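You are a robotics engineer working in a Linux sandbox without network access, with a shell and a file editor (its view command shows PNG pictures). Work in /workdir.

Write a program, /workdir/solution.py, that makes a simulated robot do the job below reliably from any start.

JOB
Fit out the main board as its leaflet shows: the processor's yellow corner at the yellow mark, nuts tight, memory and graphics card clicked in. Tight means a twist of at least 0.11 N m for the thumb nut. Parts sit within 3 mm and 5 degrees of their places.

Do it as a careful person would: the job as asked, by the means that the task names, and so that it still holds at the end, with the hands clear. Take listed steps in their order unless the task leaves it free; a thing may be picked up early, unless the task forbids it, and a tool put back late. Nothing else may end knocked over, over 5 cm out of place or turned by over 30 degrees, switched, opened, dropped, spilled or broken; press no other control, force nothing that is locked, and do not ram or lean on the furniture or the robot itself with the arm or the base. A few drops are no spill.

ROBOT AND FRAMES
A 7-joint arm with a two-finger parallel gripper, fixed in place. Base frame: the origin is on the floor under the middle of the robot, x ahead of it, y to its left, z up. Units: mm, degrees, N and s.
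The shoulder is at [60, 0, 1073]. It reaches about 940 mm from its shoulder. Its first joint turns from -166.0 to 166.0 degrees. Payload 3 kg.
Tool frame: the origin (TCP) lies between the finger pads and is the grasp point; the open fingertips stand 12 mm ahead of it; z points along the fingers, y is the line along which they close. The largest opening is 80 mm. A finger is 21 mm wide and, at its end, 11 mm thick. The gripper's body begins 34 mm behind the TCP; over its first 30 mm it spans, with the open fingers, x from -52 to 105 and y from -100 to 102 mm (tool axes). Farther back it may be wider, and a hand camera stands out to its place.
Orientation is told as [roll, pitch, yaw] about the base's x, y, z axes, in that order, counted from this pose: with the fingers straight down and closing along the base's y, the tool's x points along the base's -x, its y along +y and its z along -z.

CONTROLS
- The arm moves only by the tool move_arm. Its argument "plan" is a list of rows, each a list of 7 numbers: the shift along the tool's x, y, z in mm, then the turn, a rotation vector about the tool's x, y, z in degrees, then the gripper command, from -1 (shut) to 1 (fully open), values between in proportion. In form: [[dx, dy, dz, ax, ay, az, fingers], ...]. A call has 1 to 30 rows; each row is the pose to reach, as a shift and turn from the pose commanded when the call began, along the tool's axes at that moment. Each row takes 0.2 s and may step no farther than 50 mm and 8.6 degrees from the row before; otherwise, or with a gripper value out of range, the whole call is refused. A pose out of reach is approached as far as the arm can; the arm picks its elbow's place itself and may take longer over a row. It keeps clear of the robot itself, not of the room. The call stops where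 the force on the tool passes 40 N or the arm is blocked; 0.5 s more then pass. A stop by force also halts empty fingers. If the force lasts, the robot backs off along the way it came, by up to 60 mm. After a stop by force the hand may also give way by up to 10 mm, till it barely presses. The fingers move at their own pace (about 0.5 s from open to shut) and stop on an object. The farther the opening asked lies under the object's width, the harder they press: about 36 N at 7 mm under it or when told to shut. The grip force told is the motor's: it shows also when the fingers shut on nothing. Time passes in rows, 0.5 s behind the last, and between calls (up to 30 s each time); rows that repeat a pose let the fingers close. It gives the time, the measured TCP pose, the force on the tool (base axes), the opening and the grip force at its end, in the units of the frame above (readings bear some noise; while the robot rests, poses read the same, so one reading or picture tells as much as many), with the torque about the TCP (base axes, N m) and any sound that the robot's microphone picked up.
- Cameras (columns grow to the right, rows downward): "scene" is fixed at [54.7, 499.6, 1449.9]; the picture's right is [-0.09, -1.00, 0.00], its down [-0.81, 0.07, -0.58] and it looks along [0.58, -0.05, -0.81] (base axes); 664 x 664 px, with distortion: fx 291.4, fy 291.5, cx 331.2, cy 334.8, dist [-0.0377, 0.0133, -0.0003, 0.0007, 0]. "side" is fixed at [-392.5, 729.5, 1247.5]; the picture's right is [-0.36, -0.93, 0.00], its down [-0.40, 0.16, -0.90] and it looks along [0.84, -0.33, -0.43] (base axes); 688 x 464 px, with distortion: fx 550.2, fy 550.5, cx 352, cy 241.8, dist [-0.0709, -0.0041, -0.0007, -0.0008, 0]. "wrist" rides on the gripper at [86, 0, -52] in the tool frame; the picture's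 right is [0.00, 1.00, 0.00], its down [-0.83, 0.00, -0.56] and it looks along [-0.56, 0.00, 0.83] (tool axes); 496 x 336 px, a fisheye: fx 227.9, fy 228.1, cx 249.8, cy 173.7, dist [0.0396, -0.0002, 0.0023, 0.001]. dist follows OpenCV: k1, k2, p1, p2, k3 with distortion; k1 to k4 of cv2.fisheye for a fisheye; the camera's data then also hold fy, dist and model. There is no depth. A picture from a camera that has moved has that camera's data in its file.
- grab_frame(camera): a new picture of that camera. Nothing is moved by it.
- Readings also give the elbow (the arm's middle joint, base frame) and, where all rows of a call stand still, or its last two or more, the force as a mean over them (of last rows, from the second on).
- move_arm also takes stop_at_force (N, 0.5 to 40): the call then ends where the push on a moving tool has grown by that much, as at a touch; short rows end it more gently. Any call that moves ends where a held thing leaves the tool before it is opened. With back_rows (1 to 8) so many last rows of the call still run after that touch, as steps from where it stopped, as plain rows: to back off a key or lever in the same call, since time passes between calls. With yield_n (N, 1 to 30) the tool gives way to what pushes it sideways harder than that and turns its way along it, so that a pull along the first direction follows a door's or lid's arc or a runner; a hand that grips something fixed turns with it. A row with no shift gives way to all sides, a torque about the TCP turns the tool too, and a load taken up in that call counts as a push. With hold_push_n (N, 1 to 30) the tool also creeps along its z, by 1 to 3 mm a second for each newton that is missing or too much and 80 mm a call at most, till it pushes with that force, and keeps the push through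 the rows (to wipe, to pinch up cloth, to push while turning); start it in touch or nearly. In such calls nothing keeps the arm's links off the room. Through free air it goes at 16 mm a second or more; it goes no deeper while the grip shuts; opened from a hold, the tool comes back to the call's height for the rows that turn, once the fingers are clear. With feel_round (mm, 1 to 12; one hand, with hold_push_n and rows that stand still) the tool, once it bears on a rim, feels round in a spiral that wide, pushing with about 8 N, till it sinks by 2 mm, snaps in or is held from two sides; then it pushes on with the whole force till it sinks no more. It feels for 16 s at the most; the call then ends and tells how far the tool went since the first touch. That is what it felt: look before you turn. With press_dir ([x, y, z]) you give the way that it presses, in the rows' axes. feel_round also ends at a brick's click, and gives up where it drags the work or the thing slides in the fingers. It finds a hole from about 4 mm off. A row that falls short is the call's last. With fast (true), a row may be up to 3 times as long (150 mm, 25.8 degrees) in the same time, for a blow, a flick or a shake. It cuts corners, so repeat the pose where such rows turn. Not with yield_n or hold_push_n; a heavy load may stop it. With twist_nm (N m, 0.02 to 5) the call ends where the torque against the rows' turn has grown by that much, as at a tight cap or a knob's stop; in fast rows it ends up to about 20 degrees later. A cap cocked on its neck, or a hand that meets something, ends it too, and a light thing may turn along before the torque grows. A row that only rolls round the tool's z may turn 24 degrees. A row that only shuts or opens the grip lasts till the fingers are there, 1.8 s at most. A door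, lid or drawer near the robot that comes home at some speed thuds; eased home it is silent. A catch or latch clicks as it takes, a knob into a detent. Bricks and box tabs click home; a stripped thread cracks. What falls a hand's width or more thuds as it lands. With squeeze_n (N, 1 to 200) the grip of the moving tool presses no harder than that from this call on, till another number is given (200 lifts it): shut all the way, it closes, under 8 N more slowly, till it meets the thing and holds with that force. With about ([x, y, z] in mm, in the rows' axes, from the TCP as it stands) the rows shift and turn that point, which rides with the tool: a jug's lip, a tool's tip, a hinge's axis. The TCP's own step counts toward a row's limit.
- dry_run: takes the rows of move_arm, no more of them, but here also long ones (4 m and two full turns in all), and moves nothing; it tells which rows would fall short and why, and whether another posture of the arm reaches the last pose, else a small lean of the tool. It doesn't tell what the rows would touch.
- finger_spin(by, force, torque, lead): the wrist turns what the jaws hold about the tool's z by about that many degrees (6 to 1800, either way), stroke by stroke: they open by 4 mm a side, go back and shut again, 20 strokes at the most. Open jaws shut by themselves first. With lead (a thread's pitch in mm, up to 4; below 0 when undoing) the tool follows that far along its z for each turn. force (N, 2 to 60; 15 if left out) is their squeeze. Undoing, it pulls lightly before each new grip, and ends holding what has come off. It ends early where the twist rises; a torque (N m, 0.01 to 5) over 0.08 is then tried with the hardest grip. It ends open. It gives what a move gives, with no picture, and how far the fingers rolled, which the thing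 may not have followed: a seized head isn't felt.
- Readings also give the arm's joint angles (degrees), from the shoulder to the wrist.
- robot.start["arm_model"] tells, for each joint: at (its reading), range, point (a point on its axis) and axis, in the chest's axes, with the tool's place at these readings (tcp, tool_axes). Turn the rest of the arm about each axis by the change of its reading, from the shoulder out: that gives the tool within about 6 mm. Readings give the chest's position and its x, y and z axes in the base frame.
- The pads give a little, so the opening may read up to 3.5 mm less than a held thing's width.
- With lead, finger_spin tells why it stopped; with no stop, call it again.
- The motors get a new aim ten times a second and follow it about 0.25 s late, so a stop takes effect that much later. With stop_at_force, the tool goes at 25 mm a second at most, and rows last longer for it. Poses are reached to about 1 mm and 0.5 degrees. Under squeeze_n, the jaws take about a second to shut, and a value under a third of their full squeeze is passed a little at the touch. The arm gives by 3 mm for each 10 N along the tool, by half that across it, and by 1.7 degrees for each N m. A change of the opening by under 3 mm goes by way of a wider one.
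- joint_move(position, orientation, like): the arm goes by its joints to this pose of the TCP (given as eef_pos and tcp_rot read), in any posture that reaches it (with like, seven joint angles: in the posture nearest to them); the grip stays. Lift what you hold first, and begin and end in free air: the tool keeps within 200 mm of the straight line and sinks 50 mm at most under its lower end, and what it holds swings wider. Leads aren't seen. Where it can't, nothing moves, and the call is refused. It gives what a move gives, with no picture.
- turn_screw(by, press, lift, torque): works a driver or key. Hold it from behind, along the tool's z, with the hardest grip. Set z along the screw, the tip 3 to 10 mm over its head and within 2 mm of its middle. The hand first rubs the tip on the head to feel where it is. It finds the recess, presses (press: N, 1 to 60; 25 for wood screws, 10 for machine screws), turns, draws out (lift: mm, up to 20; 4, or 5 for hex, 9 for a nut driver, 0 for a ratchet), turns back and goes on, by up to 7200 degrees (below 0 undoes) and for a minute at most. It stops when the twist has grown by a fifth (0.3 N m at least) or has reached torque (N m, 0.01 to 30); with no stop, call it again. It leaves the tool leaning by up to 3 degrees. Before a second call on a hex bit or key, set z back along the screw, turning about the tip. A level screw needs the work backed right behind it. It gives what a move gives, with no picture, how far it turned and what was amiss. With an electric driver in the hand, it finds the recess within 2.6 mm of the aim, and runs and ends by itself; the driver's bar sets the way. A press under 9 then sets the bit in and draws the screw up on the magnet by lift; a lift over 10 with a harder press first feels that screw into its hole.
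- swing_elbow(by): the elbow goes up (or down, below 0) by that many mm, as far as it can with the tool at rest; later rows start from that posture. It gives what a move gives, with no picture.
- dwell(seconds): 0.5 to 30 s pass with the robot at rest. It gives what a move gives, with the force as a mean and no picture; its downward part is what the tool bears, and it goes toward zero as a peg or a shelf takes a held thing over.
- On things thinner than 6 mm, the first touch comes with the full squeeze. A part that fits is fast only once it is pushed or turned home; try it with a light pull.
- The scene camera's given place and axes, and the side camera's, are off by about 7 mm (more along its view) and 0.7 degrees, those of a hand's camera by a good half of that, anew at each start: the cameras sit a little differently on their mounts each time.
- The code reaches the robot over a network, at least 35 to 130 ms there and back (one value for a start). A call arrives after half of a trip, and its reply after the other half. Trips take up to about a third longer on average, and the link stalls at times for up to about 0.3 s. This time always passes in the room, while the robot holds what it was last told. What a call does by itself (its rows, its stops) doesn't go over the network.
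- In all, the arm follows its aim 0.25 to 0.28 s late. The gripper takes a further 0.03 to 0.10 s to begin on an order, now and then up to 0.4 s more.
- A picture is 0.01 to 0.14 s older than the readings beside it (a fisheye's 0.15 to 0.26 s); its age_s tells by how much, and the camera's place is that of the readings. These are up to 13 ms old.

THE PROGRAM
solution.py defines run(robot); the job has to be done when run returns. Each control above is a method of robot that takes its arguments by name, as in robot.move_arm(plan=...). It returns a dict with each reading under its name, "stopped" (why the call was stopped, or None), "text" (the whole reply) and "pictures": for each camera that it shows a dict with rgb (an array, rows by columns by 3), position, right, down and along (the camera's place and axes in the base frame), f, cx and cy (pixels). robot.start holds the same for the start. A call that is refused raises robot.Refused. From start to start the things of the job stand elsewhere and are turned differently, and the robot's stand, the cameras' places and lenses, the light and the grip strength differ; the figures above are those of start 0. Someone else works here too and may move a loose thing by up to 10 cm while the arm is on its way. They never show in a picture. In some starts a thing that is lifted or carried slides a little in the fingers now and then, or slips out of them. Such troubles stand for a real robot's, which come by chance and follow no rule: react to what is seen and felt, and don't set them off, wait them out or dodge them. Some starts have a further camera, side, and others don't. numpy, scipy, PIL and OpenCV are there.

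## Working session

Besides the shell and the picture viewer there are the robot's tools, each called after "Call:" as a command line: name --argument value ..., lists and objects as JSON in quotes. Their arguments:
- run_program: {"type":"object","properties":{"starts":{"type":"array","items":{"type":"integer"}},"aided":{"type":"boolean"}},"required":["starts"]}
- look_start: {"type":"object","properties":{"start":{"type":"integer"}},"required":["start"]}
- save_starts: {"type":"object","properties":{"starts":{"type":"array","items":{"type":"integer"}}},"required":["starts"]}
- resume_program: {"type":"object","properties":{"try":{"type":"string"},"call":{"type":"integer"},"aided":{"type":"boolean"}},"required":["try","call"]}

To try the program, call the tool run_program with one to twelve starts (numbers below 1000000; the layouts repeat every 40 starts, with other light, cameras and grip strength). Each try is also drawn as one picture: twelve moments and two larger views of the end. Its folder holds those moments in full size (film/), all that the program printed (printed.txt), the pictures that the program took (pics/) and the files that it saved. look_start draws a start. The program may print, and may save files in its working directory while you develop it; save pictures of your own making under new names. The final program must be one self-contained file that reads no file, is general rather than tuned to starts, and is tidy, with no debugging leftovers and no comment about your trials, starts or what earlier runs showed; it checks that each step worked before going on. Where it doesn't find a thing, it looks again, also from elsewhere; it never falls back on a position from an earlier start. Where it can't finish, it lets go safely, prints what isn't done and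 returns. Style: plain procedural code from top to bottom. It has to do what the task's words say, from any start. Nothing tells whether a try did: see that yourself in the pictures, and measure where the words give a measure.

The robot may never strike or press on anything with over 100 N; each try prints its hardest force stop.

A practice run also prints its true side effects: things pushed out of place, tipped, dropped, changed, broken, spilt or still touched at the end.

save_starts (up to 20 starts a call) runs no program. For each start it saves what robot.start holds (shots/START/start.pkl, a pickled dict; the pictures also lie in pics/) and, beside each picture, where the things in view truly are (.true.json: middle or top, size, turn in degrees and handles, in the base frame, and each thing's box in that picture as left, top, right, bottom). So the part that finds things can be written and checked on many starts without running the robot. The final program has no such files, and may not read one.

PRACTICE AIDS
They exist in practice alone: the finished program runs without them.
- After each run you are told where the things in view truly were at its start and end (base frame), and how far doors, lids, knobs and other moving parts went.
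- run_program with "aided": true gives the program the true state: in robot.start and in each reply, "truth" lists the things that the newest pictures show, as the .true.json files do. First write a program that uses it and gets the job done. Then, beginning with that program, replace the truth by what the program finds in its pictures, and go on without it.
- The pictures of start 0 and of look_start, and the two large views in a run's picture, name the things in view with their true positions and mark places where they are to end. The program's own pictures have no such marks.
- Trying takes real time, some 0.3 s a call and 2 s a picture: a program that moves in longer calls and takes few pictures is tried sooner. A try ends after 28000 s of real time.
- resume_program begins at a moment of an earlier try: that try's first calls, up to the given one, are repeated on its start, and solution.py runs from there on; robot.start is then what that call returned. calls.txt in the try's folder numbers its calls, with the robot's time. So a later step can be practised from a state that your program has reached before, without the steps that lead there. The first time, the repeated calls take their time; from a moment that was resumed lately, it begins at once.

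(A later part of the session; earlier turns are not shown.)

```bash
cd /workdir && cat src/40_motion.py src/50_find.py
```

```text
# ---------------------------------------------------------------- moving the arm

SHOULDER = np.array([60.0, 0.0, 1073.0])
STRETCH = 704.0  # farthest place of the wrist from the shoulder that is used
CLEAR_Z = 830.0  # low things that the job does not use end under this height
CARRY_Z = 803.0  # and those next to the holder under this

state = {}


class Trouble(Exception):
    """A step did not work."""


def note(reply):
    """Keeps a reply's readings."""
    pose = np.eye(4)
    pose[:3, :3] = Rotation.from_euler("xyz", reply["tcp_rot"], degrees=True).as_matrix() @ DOWNWARD[:3, :3]
    pose[:3, 3] = reply["eef_pos"]
    state.update(reply=reply, tool=pose, width=reply["width"])
    if "snap" in str(reply.get("heard")) or "click" in str(reply.get("heard")):
        state["clicked"] = True
    return reply


def begin(robot):
    note(robot.start)
    told = make_view(robot.start["pictures"]["wrist"])["told"]
    state.update(robot=robot, aim=state["tool"], opening=state["width"], mount=inverse(state["tool"]) @ told,
                 loose=[], fitted=[], met=[], empty=[], held=None, placed=None, surveyed=False, clicked=False)
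    state["holder drawn"] = np.eye(4)


def send(poses, **options):
    """One call of move_arm through these poses. Tells whether it ran to its end."""
    steps = [inverse(state["aim"]) @ pose for pose in poses]
    fingers = float(np.clip(state["opening"] / 40 - 1, -1, 1))
    plan = [[*map(float, step[:3, 3]), *map(float, turn_of(step)), fingers] for step in steps]
    reply = note(state["robot"].move_arm(plan=plan, **options))
    ended = reply["stopped"] is None and "out of reach" not in reply["text"]
    state["aim"] = poses[-1] if ended else state["tool"]
    return ended


def bearing(place):
    """The direction from the shoulder to a place."""
    return np.degrees(np.arctan2(place[1] - SHOULDER[1], place[0] - SHOULDER[0]))


def wrist_roll(pose):
    """The last joint's angle at a pose, about; of the two ways round, the one nearer the joint's middle."""
    return wrap(bearing(pose[:3, 3]) - yaw_of(pose) + 45) - 45


def overreach(pose):
    """By how much a tool pose lies beyond the arm's stretch; below 0 within it."""
    flange = carry(pose, (0, 0, -207)) - SHOULDER
    along = flange @ pose[:3, 2]
    return np.hypot(along, np.linalg.norm(flange - along * pose[:3, 2]) - 88) - STRETCH


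def path(start, goal, step):
    """Poses on the straight way between two poses, rolling the way that the wrist allows."""
    roll = wrap(yaw_of(goal) - yaw_of(start))
    expected = state["reply"]["joint angles"][6] + wrap(bearing(goal[:3, 3]) - bearing(start[:3, 3])) - roll
    if abs(roll) > 25:
        roll += 360 * round((expected - wrist_roll(goal)) / 360)
    lean = turn_of(inverse(spin(z=roll) @ start) @ goal)
    way = goal[:3, 3] - start[:3, 3]
    count = max(1, int(np.ceil(max(np.linalg.norm(way) / step, (abs(roll) + np.linalg.norm(lean)) / 8.3) - 0.01)))
    poses = []
    for share in np.arange(1, count + 1) / count:
        poses.append(spin(z=roll * share) @ start @ frame(turn=lean * share))
        poses[-1][:3, 3] = start[:3, 3] + way * share
    return poses


def follow(poses, **options):
    """Takes the tool through the poses. Tells whether it got to the last."""
    rows = [row for before, pose in zip([state["aim"], *poses], poses) for row in path(before, pose, 48)]
    return all(send(rows[first:first + 24], **options) for first in range(0, len(rows), 24))


def move(goal, step=45.0, rest=0, **options):
    return follow(path(state["aim"], goal, step) + [goal] * rest, **options)


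def go(goal, **options):
    """A move through free air."""
    if not move(goal, **options):
        raise Trouble("the arm was stopped on its way")


def raised(pose, height):
    return shift(z=height) @ pose


def at_height(pose, z):
    return raised(pose, z - pose[2, 3])


def within_reach(pose):
    """The pose, drawn level toward the shoulder as far as the arm's stretch asks."""
    while overreach(pose) > 0:
        pose = shift(*(2 * unit((SHOULDER - pose[:3, 3]) * (1, 1, 0)))) @ pose
    return pose


def too_low(pose, points):
    """By how much the hand, or what it carries between holder and board, is lower than is safe among unknown things."""
    floor = CLEAR_Z if state["surveyed"] else CLEAR_Z + 50
    lowest = carry(pose, points)[:, 2].min() + (CLEAR_Z - CARRY_Z if state["held"] else 0)
    return floor - min(lowest, carry(pose, HAND_POINTS)[:, 2].min())


def travel(goal, rest=2):
    """Up, across above the things on the way, and down to the goal."""
    start, points, things = state["aim"], moving_points(), obstacles()
    for rise in range(0, 200, 10):
        ends = [raised(pose, max(too_low(pose, points) + rise, 0)) for pose in (start, goal)]
        across = [within_reach(pose) for pose in path(*ends, 28)[:-1]] + ends[1:]
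        if room_along(across, points, things) > 14:
            break
    if not follow(path(start, ends[0], 30) + across + path(ends[1], goal, 30) + [goal] * rest):
        raise Trouble("the arm was stopped on its way")


def settle(goal, within=0.4):
    """Brings the tool exactly to a nearby pose: small strokes work the joints' friction off."""
    if gap(state["aim"], goal)[0] > 20 or gap(state["aim"], goal)[1] > 8:
        go(goal, step=20)
    for _ in range(5):
        if not send([raised(goal, 0.2 * (row % 2)) for row in range(7)]):
            raise Trouble("the arm was stopped on its way")
        error = state["tool"][:3, 3] - goal[:3, 3]
        turn_error = turn_of(inverse(goal) @ state["tool"])
        if np.linalg.norm(error * (1, 1, 0.6)) < within and np.linalg.norm(turn_error) < within:
            return
        state["aim"] = shift(*(0.6 * error)) @ state["aim"] @ frame(turn=0.6 * turn_error)


def set_fingers(opening, **options):
    """Opens or shuts the fingers to so many mm."""
    state["opening"] = opening
    send([state["aim"]] * 2, **options)


def snap():
    """A wrist picture; the tool must have come to rest."""
    picture = state["robot"].grab_frame(camera="wrist")["pictures"]["wrist"]
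    return make_view(picture, state["tool"], state["width"])


def viewpoint(target, distance, yaw, dip):
    """The tool pose at which the camera looks at a target along a yaw, dip degrees below level."""
    camera_dip = np.degrees(np.arcsin(state["mount"][2, 2]))
    pose = spin(z=yaw) @ spin(y=dip - camera_dip) @ DOWNWARD
    pose[:3, 3] = np.array(target) - carry(pose @ state["mount"], (0, 0, distance))
    return pose


def look(target, distance, yaw, dip):
    """Goes to a viewpoint, no lower than is safe, and takes a picture."""
    pose, points, things = within_reach(viewpoint(target, distance, yaw, dip)), moving_points(), obstacles()
    while too_low(pose, points) > 0 or clearance(carry(pose, points), things) < 15:
        pose = within_reach(raised(pose, 5))
    travel(pose)
    return snap()


# ---------------------------------------------------------------- finding the things

SURE = 0.63  # a part counts as clearly seen if this share of its outline shows


def rough_places(name, mix, least, size, z):
    """Where a large coloured thing may lie: where it was last seen, by the fixed camera, by sweeping the hand's."""
    if name in state:
        yield state[name][:3, 3]
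    middle = np.array([SHOULDER[0] + 300, 0, z])
    scene = make_view(state["robot"].grab_frame(camera="scene")["pictures"]["scene"])
    near = [place for place in patches(scene, middle, 950, mix, least, size)
            if 250 < np.linalg.norm((place - SHOULDER)[:2]) < 950]
    yield from near[:2]
    for yaw in (45, 0, 90, -45):
        spot = carry(shift(*SHOULDER[:2]) @ spin(z=yaw), (620, 0, z))
        yield from patches(look(spot, 400, yaw, 75), spot, 350, mix, least, size, 1)


def board_in_sight(eye):
    """The board's outline, less what the fitted parts and the held one hide."""
    things = fitted_things()
    if state["held"]:
        things.append((state["tool"] @ state["held"]["pose"], PARTS[state["held"]["kind"]]["boxes"]))
    rows = BOARD
    for pose, boxes in things:
        to_part = inverse(pose) @ state["board"]
        rows = rows[~hidden_by(carry(to_part, eye), carry(to_part, rows[:, :3]), boxes)]
    return rows


def spot_board(view, near):
    """The board's pose in one picture, and the share of its outline that shows there."""
    found = None, 0.0
    for place in patches(view, near, 230, GREEN, 0.15, 170, 1):
        for span, step in ((24, 4), (65, 5)):
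            if found[1] < 0.5:
                guesses = search(BOARD, place, span, step, yawed(range(0, 360, 3)), view, 2.5)
                found = best_fit(board_in_sight, guesses, [view], (8, 8, 8, 0, 0, 5))
    return found


def find_board():
    """Finds the main board from above."""
    for place in rough_places("board", GREEN, 0.15, 170, BOARD_Z):
        for yaw in (0, 40):
            view = look(place, 290, bearing(place) + yaw, 80)
            pose, share = spot_board(view, place)
            if share > 0.4:
                return pose, view
    raise Trouble("the main board was not found")


def calibrate():
    """Finds the board and, by seeing it from all sides, the camera's true place on the hand."""
    told = state["mount"]
    for _ in range(3):
        board, view = find_board()
        views = [view] + [look(board[:3, 3], distance, bearing(board[:3, 3]) + yaw, dip)
                          for yaw, distance, dip in ((-70, 200, 58), (0, 220, 40), (75, 200, 62), (150, 200, 72))]
        board, _ = fit(BOARD, board, views, (8, 8, 8, 0, 0, 2), (14, 11, 8, 6, 4, 3, 2, 2), (5, 5, 5, 1, 1, 1))
        debug("calibrated", P(board), state["mount"][:3, 3])
        if min(fit(BOARD, board, [view], (0.2, 0.2, 0.2, 0, 0, 0), (2,))[1] for view in views) > 0.45:
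            state["board"] = board
            return
        state["mount"] = told
    raise Trouble("the camera could not be calibrated on the main board")


def see_board(view):
    """Brings the board's pose up to date from a picture. Tells whether it lay about where it was before."""
    board, share = fit(board_in_sight, state["board"], [view], (3, 3, 0.1, 0, 0, 1), (8, 5, 3, 2, 2))
    debug("board", D(inverse(state["board"]) @ board), round(share, 2))
    if share > 0.4:
        state["board"] = board
    return share > 0.4


def check_board():
    """Looks at the board from above, and searches for it if it has been moved."""
    place = state["board"][:3, 3]
    if not see_board(look(place, 240, bearing(place), 70)):
        state["board"] = at_height(find_board()[0], place[2])
        place = state["board"][:3, 3]
        if not see_board(look(place, 220, bearing(place) + 60, 65)):
            raise Trouble("the main board was not found")


def find_holder():
    """Finds the parts holder from above; returns the picture."""
    for place in rough_places("holder", PINK, 0.2, 240, HOLDER_Z):
        for turn in (0, -50):
            view = look(place, 330, bearing(place) + turn, 75)
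            for middle in patches(view, place, 250, PINK, 0.2, 240, 1):
                yaws = bearing(middle) - 90 + np.arange(-60, 61, 2)
                guesses = search(HOLDER, middle, 70, 5, yawed(yaws), view, 4)
                holder, share = best_fit(HOLDER, guesses, [view], (8, 8, 0.1, 0, 0, 4))
                debug("holder", P(holder), round(share, 2))
                if share > 0.35:
                    state["holder"] = holder
                    return view
    raise Trouble("the parts holder was not found")


def plainest(kind, views):
    """The views in the form that shows a loose part of this kind best."""
    return [by_hue(view) for view in views] if kind == "thumb nut" else views


def resting_guesses(kind, rests, view, patch):
    """Likely poses of a part that rests in one of these ways with its coloured spot on the line of sight to a patch."""
    spot, _, _, size = PARTS[kind]["spot"]
    eye = camera_of(view)[:3, 3]
    levels = [BOARD_Z, *(HOLDER_Z + high[2] for _, high in HOLDER_BOXES[1:3]), HOLDER_Z, TABLE_Z]
    guesses = []
    for turn, height, yaw_step in rests:
        rise = height + carry(turn, spot)[2]
        places = [eye + (patch - eye) * (z + rise - eye[2]) / (patch[2] - eye[2]) for z in levels]
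        place = min(places, key=lambda place: abs(ground_under(place) + rise - place[2]))
        turns = yawed(range(0, 360, yaw_step), turn @ shift(*-np.array(spot)))
        guesses += search(PARTS[kind]["outline"], place, 0.4 * size, max(size / 10, 2), turns, view, 1.5,
                          1 if len(rests) > 1 else 2)
    return guesses


def sighting(kind, views, patch):
    """The part whose coloured spot shows at a patch of the last view: at rest as usual, or else fallen."""
    model, views = PARTS[kind], plainest(kind, views)
    pose, share = best_fit(model["outline"], resting_guesses(kind, model["rests"], views[-1], patch), views, model["slack"])
    part = {"kind": kind, "pose": pose, "share": share, "slack": model["slack"]}
    if share < 0.72:
        pose, share = best_fit(model["outline"], resting_guesses(kind, model["falls"], views[-1], patch), views,
                               FALLEN_SLACK, reaches=(9, 7, 5, 3, 2, 2))
        if share > part["share"] + 0.06:
            part.update(pose=pose, share=share - 0.04, slack=FALLEN_SLACK)
    return part


def hints(kind, view, middle, span, count):
    """Places where a part's coloured spot may show: on the holder's places for it, then on patches of its colour."""
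    spot, mix, least, size = PARTS[kind]["spot"]
    for home in PARTS[kind]["homes"]:
        place = carry(state["holder"] @ shift(*home), [spot])
        if np.linalg.norm(place - middle) < span and in_sight(view, place).all():
            yield place[0]
    yield from patches(plainest(kind, [view])[0], middle, span, mix, least, size, count)


def remember(kind, view, patch):
    """Notes the loose part that shows at a patch, unless it is a fitted one, a known mistake or known better."""
    eye = camera_of(view)[:3, 3]
    fitted = [carry(state["board"] @ place, PARTS[kind]["spot"][0]) for other, place in state["fitted"] if other == kind]
    mistaken = [place for other, place in state["empty"] if other == kind]
    if any(np.linalg.norm(np.cross(place - eye, unit(patch - eye))) < 10 for place in fitted + mistaken):
        return
    seen = sighting(kind, [view], patch)
    same = [part for part in state["loose"] if part["kind"] == kind and gap(part["pose"], seen["pose"])[0] < 14]
    if seen["share"] > 0.5 and not same:
        state["loose"].append(seen)
    elif same and seen["share"] > same[0]["share"]:
        same[0].update(seen)


def expect(kind, pose):
    """Notes a loose part where it has been left."""
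    state["loose"].append({"kind": kind, "pose": pose, "share": 1.0, "slack": FALLEN_SLACK})


def forget(part):
    state["loose"] = [other for other in state["loose"] if other is not part]


def wanted(kind):
    """How many parts of a kind are still to be fitted."""
    return sum(other == kind for other, _ in STEPS) - sum(other == kind for other, _ in state["fitted"])


def missing(kind):
    """Tells whether fewer parts of a kind have been seen clearly than are still to be fitted."""
    return sum(part["kind"] == kind and part["share"] > SURE for part in state["loose"]) < wanted(kind)


def survey(needed=PARTS, first=()):
    """Looks over the given places, the holder and its surroundings, till the needed kinds of parts are found."""
    state["loose"] = []
    view = find_holder()
    middle = carry(state["holder"], (0, 0, 20))
    spots = [(-90, -80, 40), (40, -60, -50), (-120, 40, -40), (150, 100, 30), (200, -120, 0), (-250, -100, 0),
             (0, 200, 0), (400, 0, 0)]
    spots = [(place, 0) for place in first] + [(carry(state["holder"], (x, y, 20)), turn) for x, y, turn in spots]
    for index, (place, turn) in enumerate(spots):
        for kind in filter(missing, PARTS):
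            for patch in hints(kind, view, middle, 270, wanted(kind) + 3):
                remember(kind, view, patch)
                if not missing(kind):
                    break
        if index > 0 and not any(map(missing, needed)):
            break
        middle = place
        view = look(middle, 230, bearing(middle) + turn, 66)
    ranked = sorted(state["loose"], key=lambda part: -part["share"])
    debug("survey", *["\n   %s %s %.2f" % (p["kind"], P(p["pose"]), p["share"]) for p in ranked])
    state["loose"] = [part for kind in PARTS for part in [p for p in ranked if p["kind"] == kind][:wanted(kind)]]
    state["surveyed"] = True


def loose_parts(kind):
    """The loose parts of a kind; they are searched for if none is known."""
    for _ in range(2):
        parts = [part for part in state["loose"] if part["kind"] == kind]
        if parts:
            return parts
        survey([kind])
    raise Trouble(f"no {kind} was found")
```

```bash
cd /workdir && cat src/60_handle.py src/65_drag.py
```

```text
# ---------------------------------------------------------------- picking up

def grip(x, y, z, yaw, pitch=0.0):
    """The tool in a part's frame: its fingertips' middle at a place, its fingers pointing down the part's z."""
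    return shift(x, y, z) @ spin(z=yaw) @ spin(y=pitch) @ DOWNWARD @ shift(z=-12)


def lean_of(tool):
    return tilt_of(tool @ DOWNWARD)


def strain(pose):
    """A cost for tool poses at or beyond the arm's limits."""
    return 10 * max(overreach(pose), 0) + 3 * max(abs(wrist_roll(pose) + 45) - 150, 0)


def awkwardness(tool):
    """A cost for coming down to a tool pose, whatever stands in the way."""
    return strain(tool) + strain(raised(tool, 45)) + abs(wrist_roll(tool) + 20) / 30 + lean_of(tool) / 2


def crowding(tool, opening, things):
    """A cost for coming down to a tool pose close by things, or where the hand has met something before."""
    room = room_along([raised(tool, height) for height in (0, 12, 30)], hand_points(opening), things)
    met = [other for other in state["met"] if gap(other, tool)[0] < 10 and abs(other[:3, 1] @ tool[:3, 1]) > 0.9
           and other[2, 3] > tool[2, 3] - 2]
    return 4 * max(7 - room, 0) + 100 * max(0.5 - room, 0) + 30 * len(met)


def cheapest(options, extra):
    """The least total cost of options (cost, choice) with a further cost that is slow to tell, and its choice."""
    best = np.inf, None
    for cost, choice in sorted(options, key=lambda option: option[0]):
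        if cost < best[0]:
            best = min(best, (cost + extra(choice), choice), key=lambda option: option[0])
    return best


def nut_grips():
    """By the head, from above at best; a nut held otherwise is set down and taken anew, once or twice."""
    forms = [(0, 0, 0, 12), (12, 0, 0, 7), (30, 0, 0, 1),  # cost, pitch, the head beside the pads' middle, its depth
             *[(cost, k * pitch, 0, depth) for pitch in (7, 11, 15, 20, 27) for k in (-1, 1)
               for cost, depth in ((45, 8), (60, 1))],
             (45, -42, 5, 2), (90, -135, 5, 0), (90, 160, 0, 1),
             *[(110 + abs(side) + 8 - 2 * depth, 90, side, depth) for side in (0, -7, 7) for depth in (2, 4)],
             *[(120, k * pitch, 0, 2) for pitch in (60, 75, 105, 120) for k in (-1, 1)]]
    heads = [(cost, shift(z=7) @ spin(y=pitch) @ DOWNWARD @ shift(side, 0, depth - 12), 15)
             for cost, pitch, side, depth in forms]
    ends = [(125 + abs(side), spin(x=90) @ grip(side, 0, -3, yaw), 26) for side in (0, -6, 6) for yaw in (0, 180)]
    return [(cost, spin(z=yaw) @ holding, width) for cost, holding, width in heads + ends for yaw in range(0, 360, 15)]


def stick_grips():
    """From above; a leaning stick with one pad at its top and the other's tip on its face; a flat one by its edges."""
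    grips = [(cost + z, grip(0, 0, z, yaw), 7) for cost, yaw in ((0, 90), (20, 270)) for z in (0.5, 6)]
    for side in (-1, 1):
        for slant in range(10, 66, 3):
            sine, cosine = np.sin(np.radians(slant)), np.cos(np.radians(slant))
            depth = min(31 * cosine - 7 * sine, 18)
            width = (7 + depth * sine) / cosine
            corner = shift(3.5 * side, 0, 20.5) @ spin(y=-side * slant)
            grips += [(50 + slant / 3 + 6 * max(slant - 58, 0), corner @ grip(-side * width / 2, 0, -depth, yaw), width)
                      for yaw in (90, 270)]
        grips += [(150 + abs(x) / 2 - 2 * depth, stick_face(side) @ grip(x, 0, -depth, yaw, pitch), 41)
                  for x in (0, -20, 20) for depth, pitch in ((2.6, 0), (9, 0), (0.5, -12), (0.5, 12)) for yaw in (0, 180)]
    return grips


# The ways to hold each part: a cost, the tool in the part's frame, and the width between the fingers.
GRIPS = {
    "processor": [(cost, grip(0, 0, z, yaw), 40) for cost, z in ((0, -1.5), (20, -0.5)) for yaw in (0, 90, 180, 270)],
    "water block": [(cost + abs(pitch) / 3, grip(0, 0, z + abs(pitch) / 4, yaw, pitch), 50)
                    for cost, z in ((0, -7), (10, -3)) for pitch in (0, -8, 8, -16, 16) for yaw in (0, 90, 180, 270)],
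    "thumb nut": nut_grips(),
    "memory stick": stick_grips(),
    "graphics card": [(0, grip(-8, 0, 24, 0), 37), (20, grip(8, 0, 24, 180), 37)],
}


def ready(kind, holding):
    """Tells whether a part can be fitted in this grip."""
    return kind == "water block" or lean_of(holding) < 5


def seats(kind, place, holding):
    """The part's possible frames on the board, each with a cost for this grip."""
    yaws = {"water block": (0, 180), "thumb nut": range(0, 360, 15)}.get(kind, (0,))
    return [(awkwardness(state["board"] @ place @ spin(z=yaw) @ holding), place @ spin(z=yaw)) for yaw in yaws]


def bystanders(place):
    """Beside the holder, things that the job does not use may stand close to a part."""
    x, y, _ = carry(inverse(state["holder"]), place)
    beside = abs(x) > 122.5 and ground_under(place) == TABLE_Z
    return [(state["holder"], [block_of(x + np.sign(x) * 122, y, 100, 200, -9, 49)])] if beside else []


def plan_grasp(part, place):
    """The best grip for a loose part: its cost, and the tool in the part's frame with the width and the opening."""
    kind, pose, things = part["kind"], part["pose"], obstacles(but=part)
    unknown = bystanders(pose[:3, 3])

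    def extra(choice):
        holding, _, opening = choice
        cost = crowding(pose @ holding, opening, things)
        cost += np.clip(-8 * room_along([pose @ holding], hand_points(opening), unknown), 0, 50)
        if kind != "thumb nut" and ready(kind, holding):
            cost += min(seat_cost for seat_cost, _ in seats(kind, place, holding))
        return cost

    options = []
    for cost, holding, width in GRIPS[kind]:
        tool = pose @ holding
        if lean_of(tool) < 53 and abs(tool[2, 1]) < (0.14 if kind == "thumb nut" else 0.5):
            cost += awkwardness(tool)
            options += [(cost, (holding, width, width + 12)), (cost + 20, (holding, width, width + 6))]
    return cheapest(options, extra)


def see_again(part, views):
    """Brings a loose part's pose up to date from close pictures. Tells by how much it changed."""
    kind, before = part["kind"], part["pose"]
    spot, mix, least, size = PARTS[kind]["spot"]
    pose, share = fit(PARTS[kind]["outline"], before, plainest(kind, views), part["slack"], (8, 5, 3, 2, 2))
    found = [dict(part, pose=pose, share=share + (0.03 if part["slack"] == PARTS[kind]["slack"] else -0.04))]
    if share < 0.65 or kind == "thumb nut":
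        near = patches(plainest(kind, views)[-1], carry(before, spot), 25, mix, least, size, 1)
        found += [sighting(kind, views, patch) for patch in [carry(before, spot), *near]]
    seen = max(found, key=lambda option: option["share"])
    debug("see", kind, P(seen["pose"]), [round(f["share"], 2) for f in found], "fallen" * (seen["slack"] == FALLEN_SLACK))
    if seen["share"] < 0.52:
        forget(part)
        if seen["share"] < 0.42 and len(views) == 1:
            state["empty"].append((kind, carry(before, spot)))
        raise Trouble(f"the {kind} is no longer where it was seen")
    part.update(seen)
    return gap(before, part["pose"])


def see_held(view):
    """Brings the held part's pose in the hand up to date from a picture; it may have slid since it was gripped."""
    held, tool = state["held"], view["tool"]
    outline = PARTS[held["kind"]]["outline"]
    pose, share = fit(outline, tool @ held["gripped"], [view], (0.4, 0.7, 0.4, 0.5, 0.3, 0.7), (4, 3, 2, 2), axes=tool)
    if share < 0.85 * held["share"]:
        slid = [raised(tool @ held["gripped"], z) for z in np.arange(-15, 6, 2.5)]
        other = best_fit(outline, slid, [view], (0.6, 0.7, 2, 0.7, 2, 0.7), reaches=(5, 4, 3, 2, 2), axes=tool)
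        debug("slid?", round(share, 2), round(other[1], 2))
        if other[1] > share + 0.12:
            pose, share = other
            held["gripped"] = inverse(tool) @ pose
    debug("held", D(inverse(tool) @ pose @ inverse(held["pose"])), round(share, 2))
    if share < 0.4 or not holds():
        raise Trouble(f"the {held['kind']} is not seen in the hand")
    held.update(pose=inverse(tool) @ pose, share=max(share, 0.75))


def hold(part, width):
    """Notes that the fingers have shut on a part."""
    gripped = inverse(state["tool"]) @ part["pose"]
    state["held"] = {"kind": part["kind"], "pose": gripped, "gripped": gripped, "width": width, "share": 0.85,
                     "from": part["pose"], "troubles": 0}
    brief("shut")
    if not holds():
        raise Trouble(f"the fingers missed the {part['kind']}")


def holds():
    """Tells whether the fingers stand as wide as the held part is."""
    return abs(state["width"] + 1 - state["held"]["width"]) < 3


def reach_round(tool, name):
    """Lowers the open fingers gently round a thing."""
    settle(raised(tool, 40), 1.2)
    if not move(raised(tool, 1), step=4, stop_at_force=6) and state["tool"][2, 3] > tool[2, 3] + 1.5:
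        state["met"].append(tool)
        raise Trouble(f"the hand met something on its way to the {name}")
    settle(tool, 0.6)


def scoop(part):
    """Squeezes a leaning memory stick lightly while the hand rises, till it stands upright between the pads."""
    along = np.sign(part["pose"][:3, 1] @ state["tool"][:3, 0])
    set_fingers(0, squeeze_n=4)
    for _ in range(10):
        brief("scoop")
        if state["width"] > 8.5:
            move(raised(state["aim"], 3), step=1, rest=2)
    set_fingers(0, squeeze_n=200)
    hold(dict(part, pose=state["tool"] @ inverse(grip(0, 0, 12, -90 * along))), 7)
    state["held"]["loosely"] = True


def pick_up(kind, place):
    """Takes a loose part of this kind and lifts it clear."""
    part = min(loose_parts(kind), key=lambda part: plan_grasp(part, place)[0] + 300 * (part["share"] < SURE))
    middle, yaw = part["pose"][:3, 3], bearing(part["pose"][:3, 3])
    if kind in ("memory stick", "graphics card"):
        yaw = yaw_of(part["pose"]) + (90 if kind == "memory stick" else 0)
    views = [look(middle, 150, yaw + (-55 if wrap(yaw - bearing(middle)) > 0 else 55), 50)]
    see_again(part, views)
    for _ in range(3):
        cost, choice = plan_grasp(part, place)
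        if cost > 400:
            raise Trouble(f"the {kind} cannot be reached where it lies")
        holding, width, opening = choice
        debug("grasp", kind, round(cost), D(holding), "w %.0f %.0f" % (width, opening), "tool", P(part["pose"] @ holding @ DOWNWARD))
        set_fingers(opening)
        travel(raised(part["pose"] @ holding, 45))
        views.append(snap())
        if np.less(see_again(part, views), (4, 8)).all():
            break
    reach_round(part["pose"] @ holding, kind)
    forget(part)
    if kind == "memory stick" and 5 < lean_of(holding) < 70:
        scoop(part)
    else:
        set_fingers(0)
        hold(part, width)
    go(raised(state["aim"], 25), step=6, rest=2)


# ---------------------------------------------------------------- setting down and taking anew

def let_go(opening=None):
    """Opens the fingers a little and draws them up."""
    state["held"] = None
    set_fingers(opening or state["width"] + 8)
    go(raised(state["aim"], 45), step=15, rest=2)


def touch_down(tool, margin):
    """Lowers the held part till it touches, which is expected within a margin of this tool pose."""
    travel(raised(tool, margin + 20))
    if move(raised(tool, margin), step=4, stop_at_force=5):
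        settle(raised(tool, margin), 1.0)
        move(raised(tool, -margin), step=1.2, stop_at_force=3)
    brief("touch down " + D(inverse(tool) @ state["tool"]))
    if not holds():
        raise Trouble(f"the {state['held']['kind']} has left the hand")


def set_down(pose, rest):
    """Leaves the held part at a pose, from which it is expected to come to a rest."""
    kind = state["held"]["kind"]
    touch_down(pose @ inverse(state["held"]["pose"]), 8)
    let_go()
    expect(kind, rest)


def cheapest_stand(poses, extra=lambda pose: 0):
    """Of poses on the holder for the held part, the one that suits the hand and keeps clear of the loose parts."""
    held, things = state["held"], obstacles()
    points = box_points(PARTS[held["kind"]]["boxes"], 8)

    def further(pose):
        room = clearance(carry(pose, points), loose_things(state["loose"]))
        return crowding(pose @ inverse(held["pose"]), held["width"] + 8, things) + 10 * max(18 - room, 0) + extra(pose)

    return cheapest([(awkwardness(pose @ inverse(held["pose"])), pose) for pose in poses], further)[1]


def nut_rise(pose):
    """How high a nut's middle lies over its lowest point."""
    return max(radius * np.hypot(*pose[:2, 2]) - z * pose[2, 2] for z, radius in ((-13, 5), (1, 7.9), (13, 7.9)))


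def settled_nut(pose):
    """The pose in which a nut comes to rest when it is let go."""
    heading = np.degrees(np.arctan2(pose[1, 2], pose[0, 2]))
    rest = frame(pose[:3, 3], (0, 0, heading)) @ spin(y=0 if tilt_of(pose) < 20 else 90 if tilt_of(pose) < 140 else 180)
    return raised(rest, nut_rise(rest) - nut_rise(pose))


def turn_nut(place):
    """Sets a nut that is held aslant down on the holder: upright if the hand can lean that far, else on its side."""
    held = state["held"]["pose"]
    askew = np.degrees(np.arctan2(-held[0, 2], -held[2, 2])) if abs(held[1, 2]) < 0.7 else 90
    upright = abs(askew) < 50
    lean = -np.clip(askew, -39, 39) if upright else np.sign(askew) * np.clip(abs(askew), 90, 110) - askew
    spots = ([(*PEDESTAL, 9), (45, 0, 6)] if upright else []) + [(x, y, 0) for x in (15, 90) for y in (-75, -50)]
    turns = yawed(range(0, 360, 20), spin(y=lean) @ DOWNWARD @ frame(turn=turn_of(held)))
    poses = [raised(shift(*carry(state["holder"], spot)) @ turn, nut_rise(turn)) for spot in spots for turn in turns]
    pose = cheapest_stand(poses, lambda pose: 0 if upright else
                          plan_grasp({"kind": "thumb nut", "pose": settled_nut(pose)}, place)[0])
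    debug("turn nut", round(askew), round(lean), P(pose), "tool", P(pose @ inverse(held) @ DOWNWARD))
    set_down(pose, settled_nut(pose))


def lean_stick():
    """Lays a flat memory stick half over a pair of the holder's clips, so that it tips into the gap beside them."""
    find_holder()
    flat = spin(y=-90 * np.sign(-state["held"]["pose"][2, 0]))
    gaps = [state["holder"] @ shift(-72.5, -6) @ spin(z=yaw) @ spin(z=90 - 90 * flat[0, 2]) for yaw in (0, 180)]
    poses = [place @ shift(8.5, 0, 18.5) @ spin(z=90 - 90 * flat[0, 2]) @ flat for place in gaps]
    aside = [state["holder"] @ shift(95, -30, 3.5) @ spin(z=yaw) @ flat for yaw in (0, 180)]
    pose = cheapest_stand(poses + aside, lambda pose: 100 * (pose[2, 3] < HOLDER_Z + 10))
    debug("lean stick", D(inverse(state["holder"]) @ pose))
    tipped_over = raised(pose, -6) @ spin(y=-30 * flat[0, 2])
    set_down(pose, tipped_over if pose[2, 3] > HOLDER_Z + 10 else pose)


def grip_anew():
    """Stands the held memory stick on the holder, where it keeps upright between the loosened pads, and grips it anew."""
    yaw = 90 if state["held"]["pose"][0, 1] < 0 else 270
    pose = cheapest_stand([state["holder"] @ shift(x, -40, 20.5) @ spin(z=turn) for x in (0, 95) for turn in (0, 180)])
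    tool = pose @ grip(0, 0, 0.5, yaw)
    touch_down(tool, 16)
    state["held"] = None
    set_fingers(9.5)
    settle(tool, 0.6)
    set_fingers(0)
    pose, share = fit(memory_outline, pose, [snap()], (5, 0.5, 0.4, 0.5, 0.3, 0.7), (10, 7, 5, 3, 2, 2), axes=state["tool"])
    debug("anew", D(inverse(tool) @ pose), round(share, 2))
    hold({"kind": "memory stick", "pose": pose}, 7)
    go(raised(state["aim"], 25), step=6, rest=2)
# ---------------------------------------------------------------- bringing things within reach

# Sturdy places to pinch, with their widths and the fingers' opening: the board's port block and power socket,
# and the holder's empty processor stand.
BOARD_HANDLES = [*[(grip(95.5, y, 9.5, yaw), 17, 26) for y in (-70, -29, 12) for yaw in (90, 270)],
                 *[(grip(-94.5, y, 4, yaw), 11, 16.5) for y in (-55, -30) for yaw in (90, 270)]]
HOLDER_HANDLES = [(grip(*PEDESTAL, 2.5, yaw), 30, 39) for yaw in (90, 270)]


def drag(name, handles, way, lift=0.0):
    """Pinches the board or the holder and slides it over the table, with all that lies on it."""
    things, options = obstacles(), []
    for holding, width, opening in handles:
        tool = state[name] @ holding
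        options.append((awkwardness(tool) + strain(shift(*way) @ tool), (tool, width, opening)))
    cost, (tool, width, opening) = cheapest(options, lambda handle: crowding(handle[0], handle[2], things))
    debug("drag", name, way, width, round(cost))
    if cost > 150:
        raise Trouble(f"the {name} cannot be reached")
    set_fingers(opening)
    travel(raised(tool, 45))
    reach_round(tool, name)
    set_fingers(0)
    start, aim = state["tool"][:3, 3], state["aim"]
    slide = [raised(aim, lift), *path(raised(aim, lift), raised(shift(*way) @ aim, lift), 5), *[shift(*way) @ aim] * 3]
    arrived = abs(state["width"] + 1 - width) < 3 and follow(slide, stop_at_force=25)
    brief("dragged")
    moved = shift(*((state["tool"][:3, 3] - start) * (1, 1, 0)))
    if name == "holder":
        for part in state["loose"]:
            part["pose"] = moved @ part["pose"] if on_holder(part["pose"][:3, 3]) else part["pose"]
        state["holder drawn"] = moved @ state["holder drawn"]
    state[name] = moved @ state[name]
    let_go(opening)
    if not arrived:
        state["met"].append(tool)
        raise Trouble(f"the {name} did not slide")


def way_in(tools, points, others):
    """The slide toward the table's front that brings the tool poses within reach, and its points past other things."""
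    options = []
    for turn in (0, -15, 15, -30, 30):
        direction = carry(spin(z=yaw_of(state["holder"]) + turn), (0, -1, 0))
        for length in range(20, 150, 5):
            if max(overreach(shift(*(length * direction)) @ tool) for tool in tools) < -10:
                room = min(clearance(points + step * direction, others) for step in range(5, length + 1, 5))
                options.append((abs(turn) + length + 100 * max(3 - room, 0), length * direction))
                break
    if not options:
        raise Trouble("a place is too far away")
    return min(options, key=lambda option: option[0])[1]


def fetch_board():
    """Draws the board nearer if a place on it that is still to be filled lies out of reach."""
    tools = [raised(state["board"] @ place @ GRIPS[kind][0][1], height)
             for kind, place in STEPS[len(state["fitted"]):] for height in (0, 45)]
    if max(map(overreach, tools)) > 0:
        points = carry(state["board"], box_points(BOARD_BOXES[:1], 10))
        way = way_in(tools, points, [(state["holder"], HOLDER_BOXES[:1])] + loose_things(state["loose"]))
        check_board()
        drag("board", BOARD_HANDLES, way)
        check_board()


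def fetch_holder(kind):
    """Draws the holder nearer if a part of this kind stands on it out of reach."""
    parts = [part for part in loose_parts(kind) if on_holder(part["pose"][:3, 3])]
    poses = [part["pose"] if tilt_of(part["pose"]) < 10 else shift(*part["pose"][:3, 3]) @ shift(z=-10) for part in parts]
    tools = [raised(pose @ GRIPS[kind][0][1], height) for pose in poses for height in (0, 45)]
    if tools and max(map(overreach, tools)) > 0:
        points = carry(state["holder"], box_points(HOLDER_BOXES[:1], 10))
        beside = [part for part in state["loose"] if not on_holder(part["pose"][:3, 3])]
        way = way_in(tools, points, [(state["board"], BOARD_BOXES[:1])] + loose_things(beside))
        find_holder()
        drag("holder", HOLDER_HANDLES, way)


def return_holder():
    """Slides the holder back by as much as it was drawn, with its front lifted over the table's edge."""
    way = -state["holder drawn"][:3, 3]
    if np.linalg.norm(way) > 15:
        find_holder()
        drag("holder", HOLDER_HANDLES, way, 6)
```

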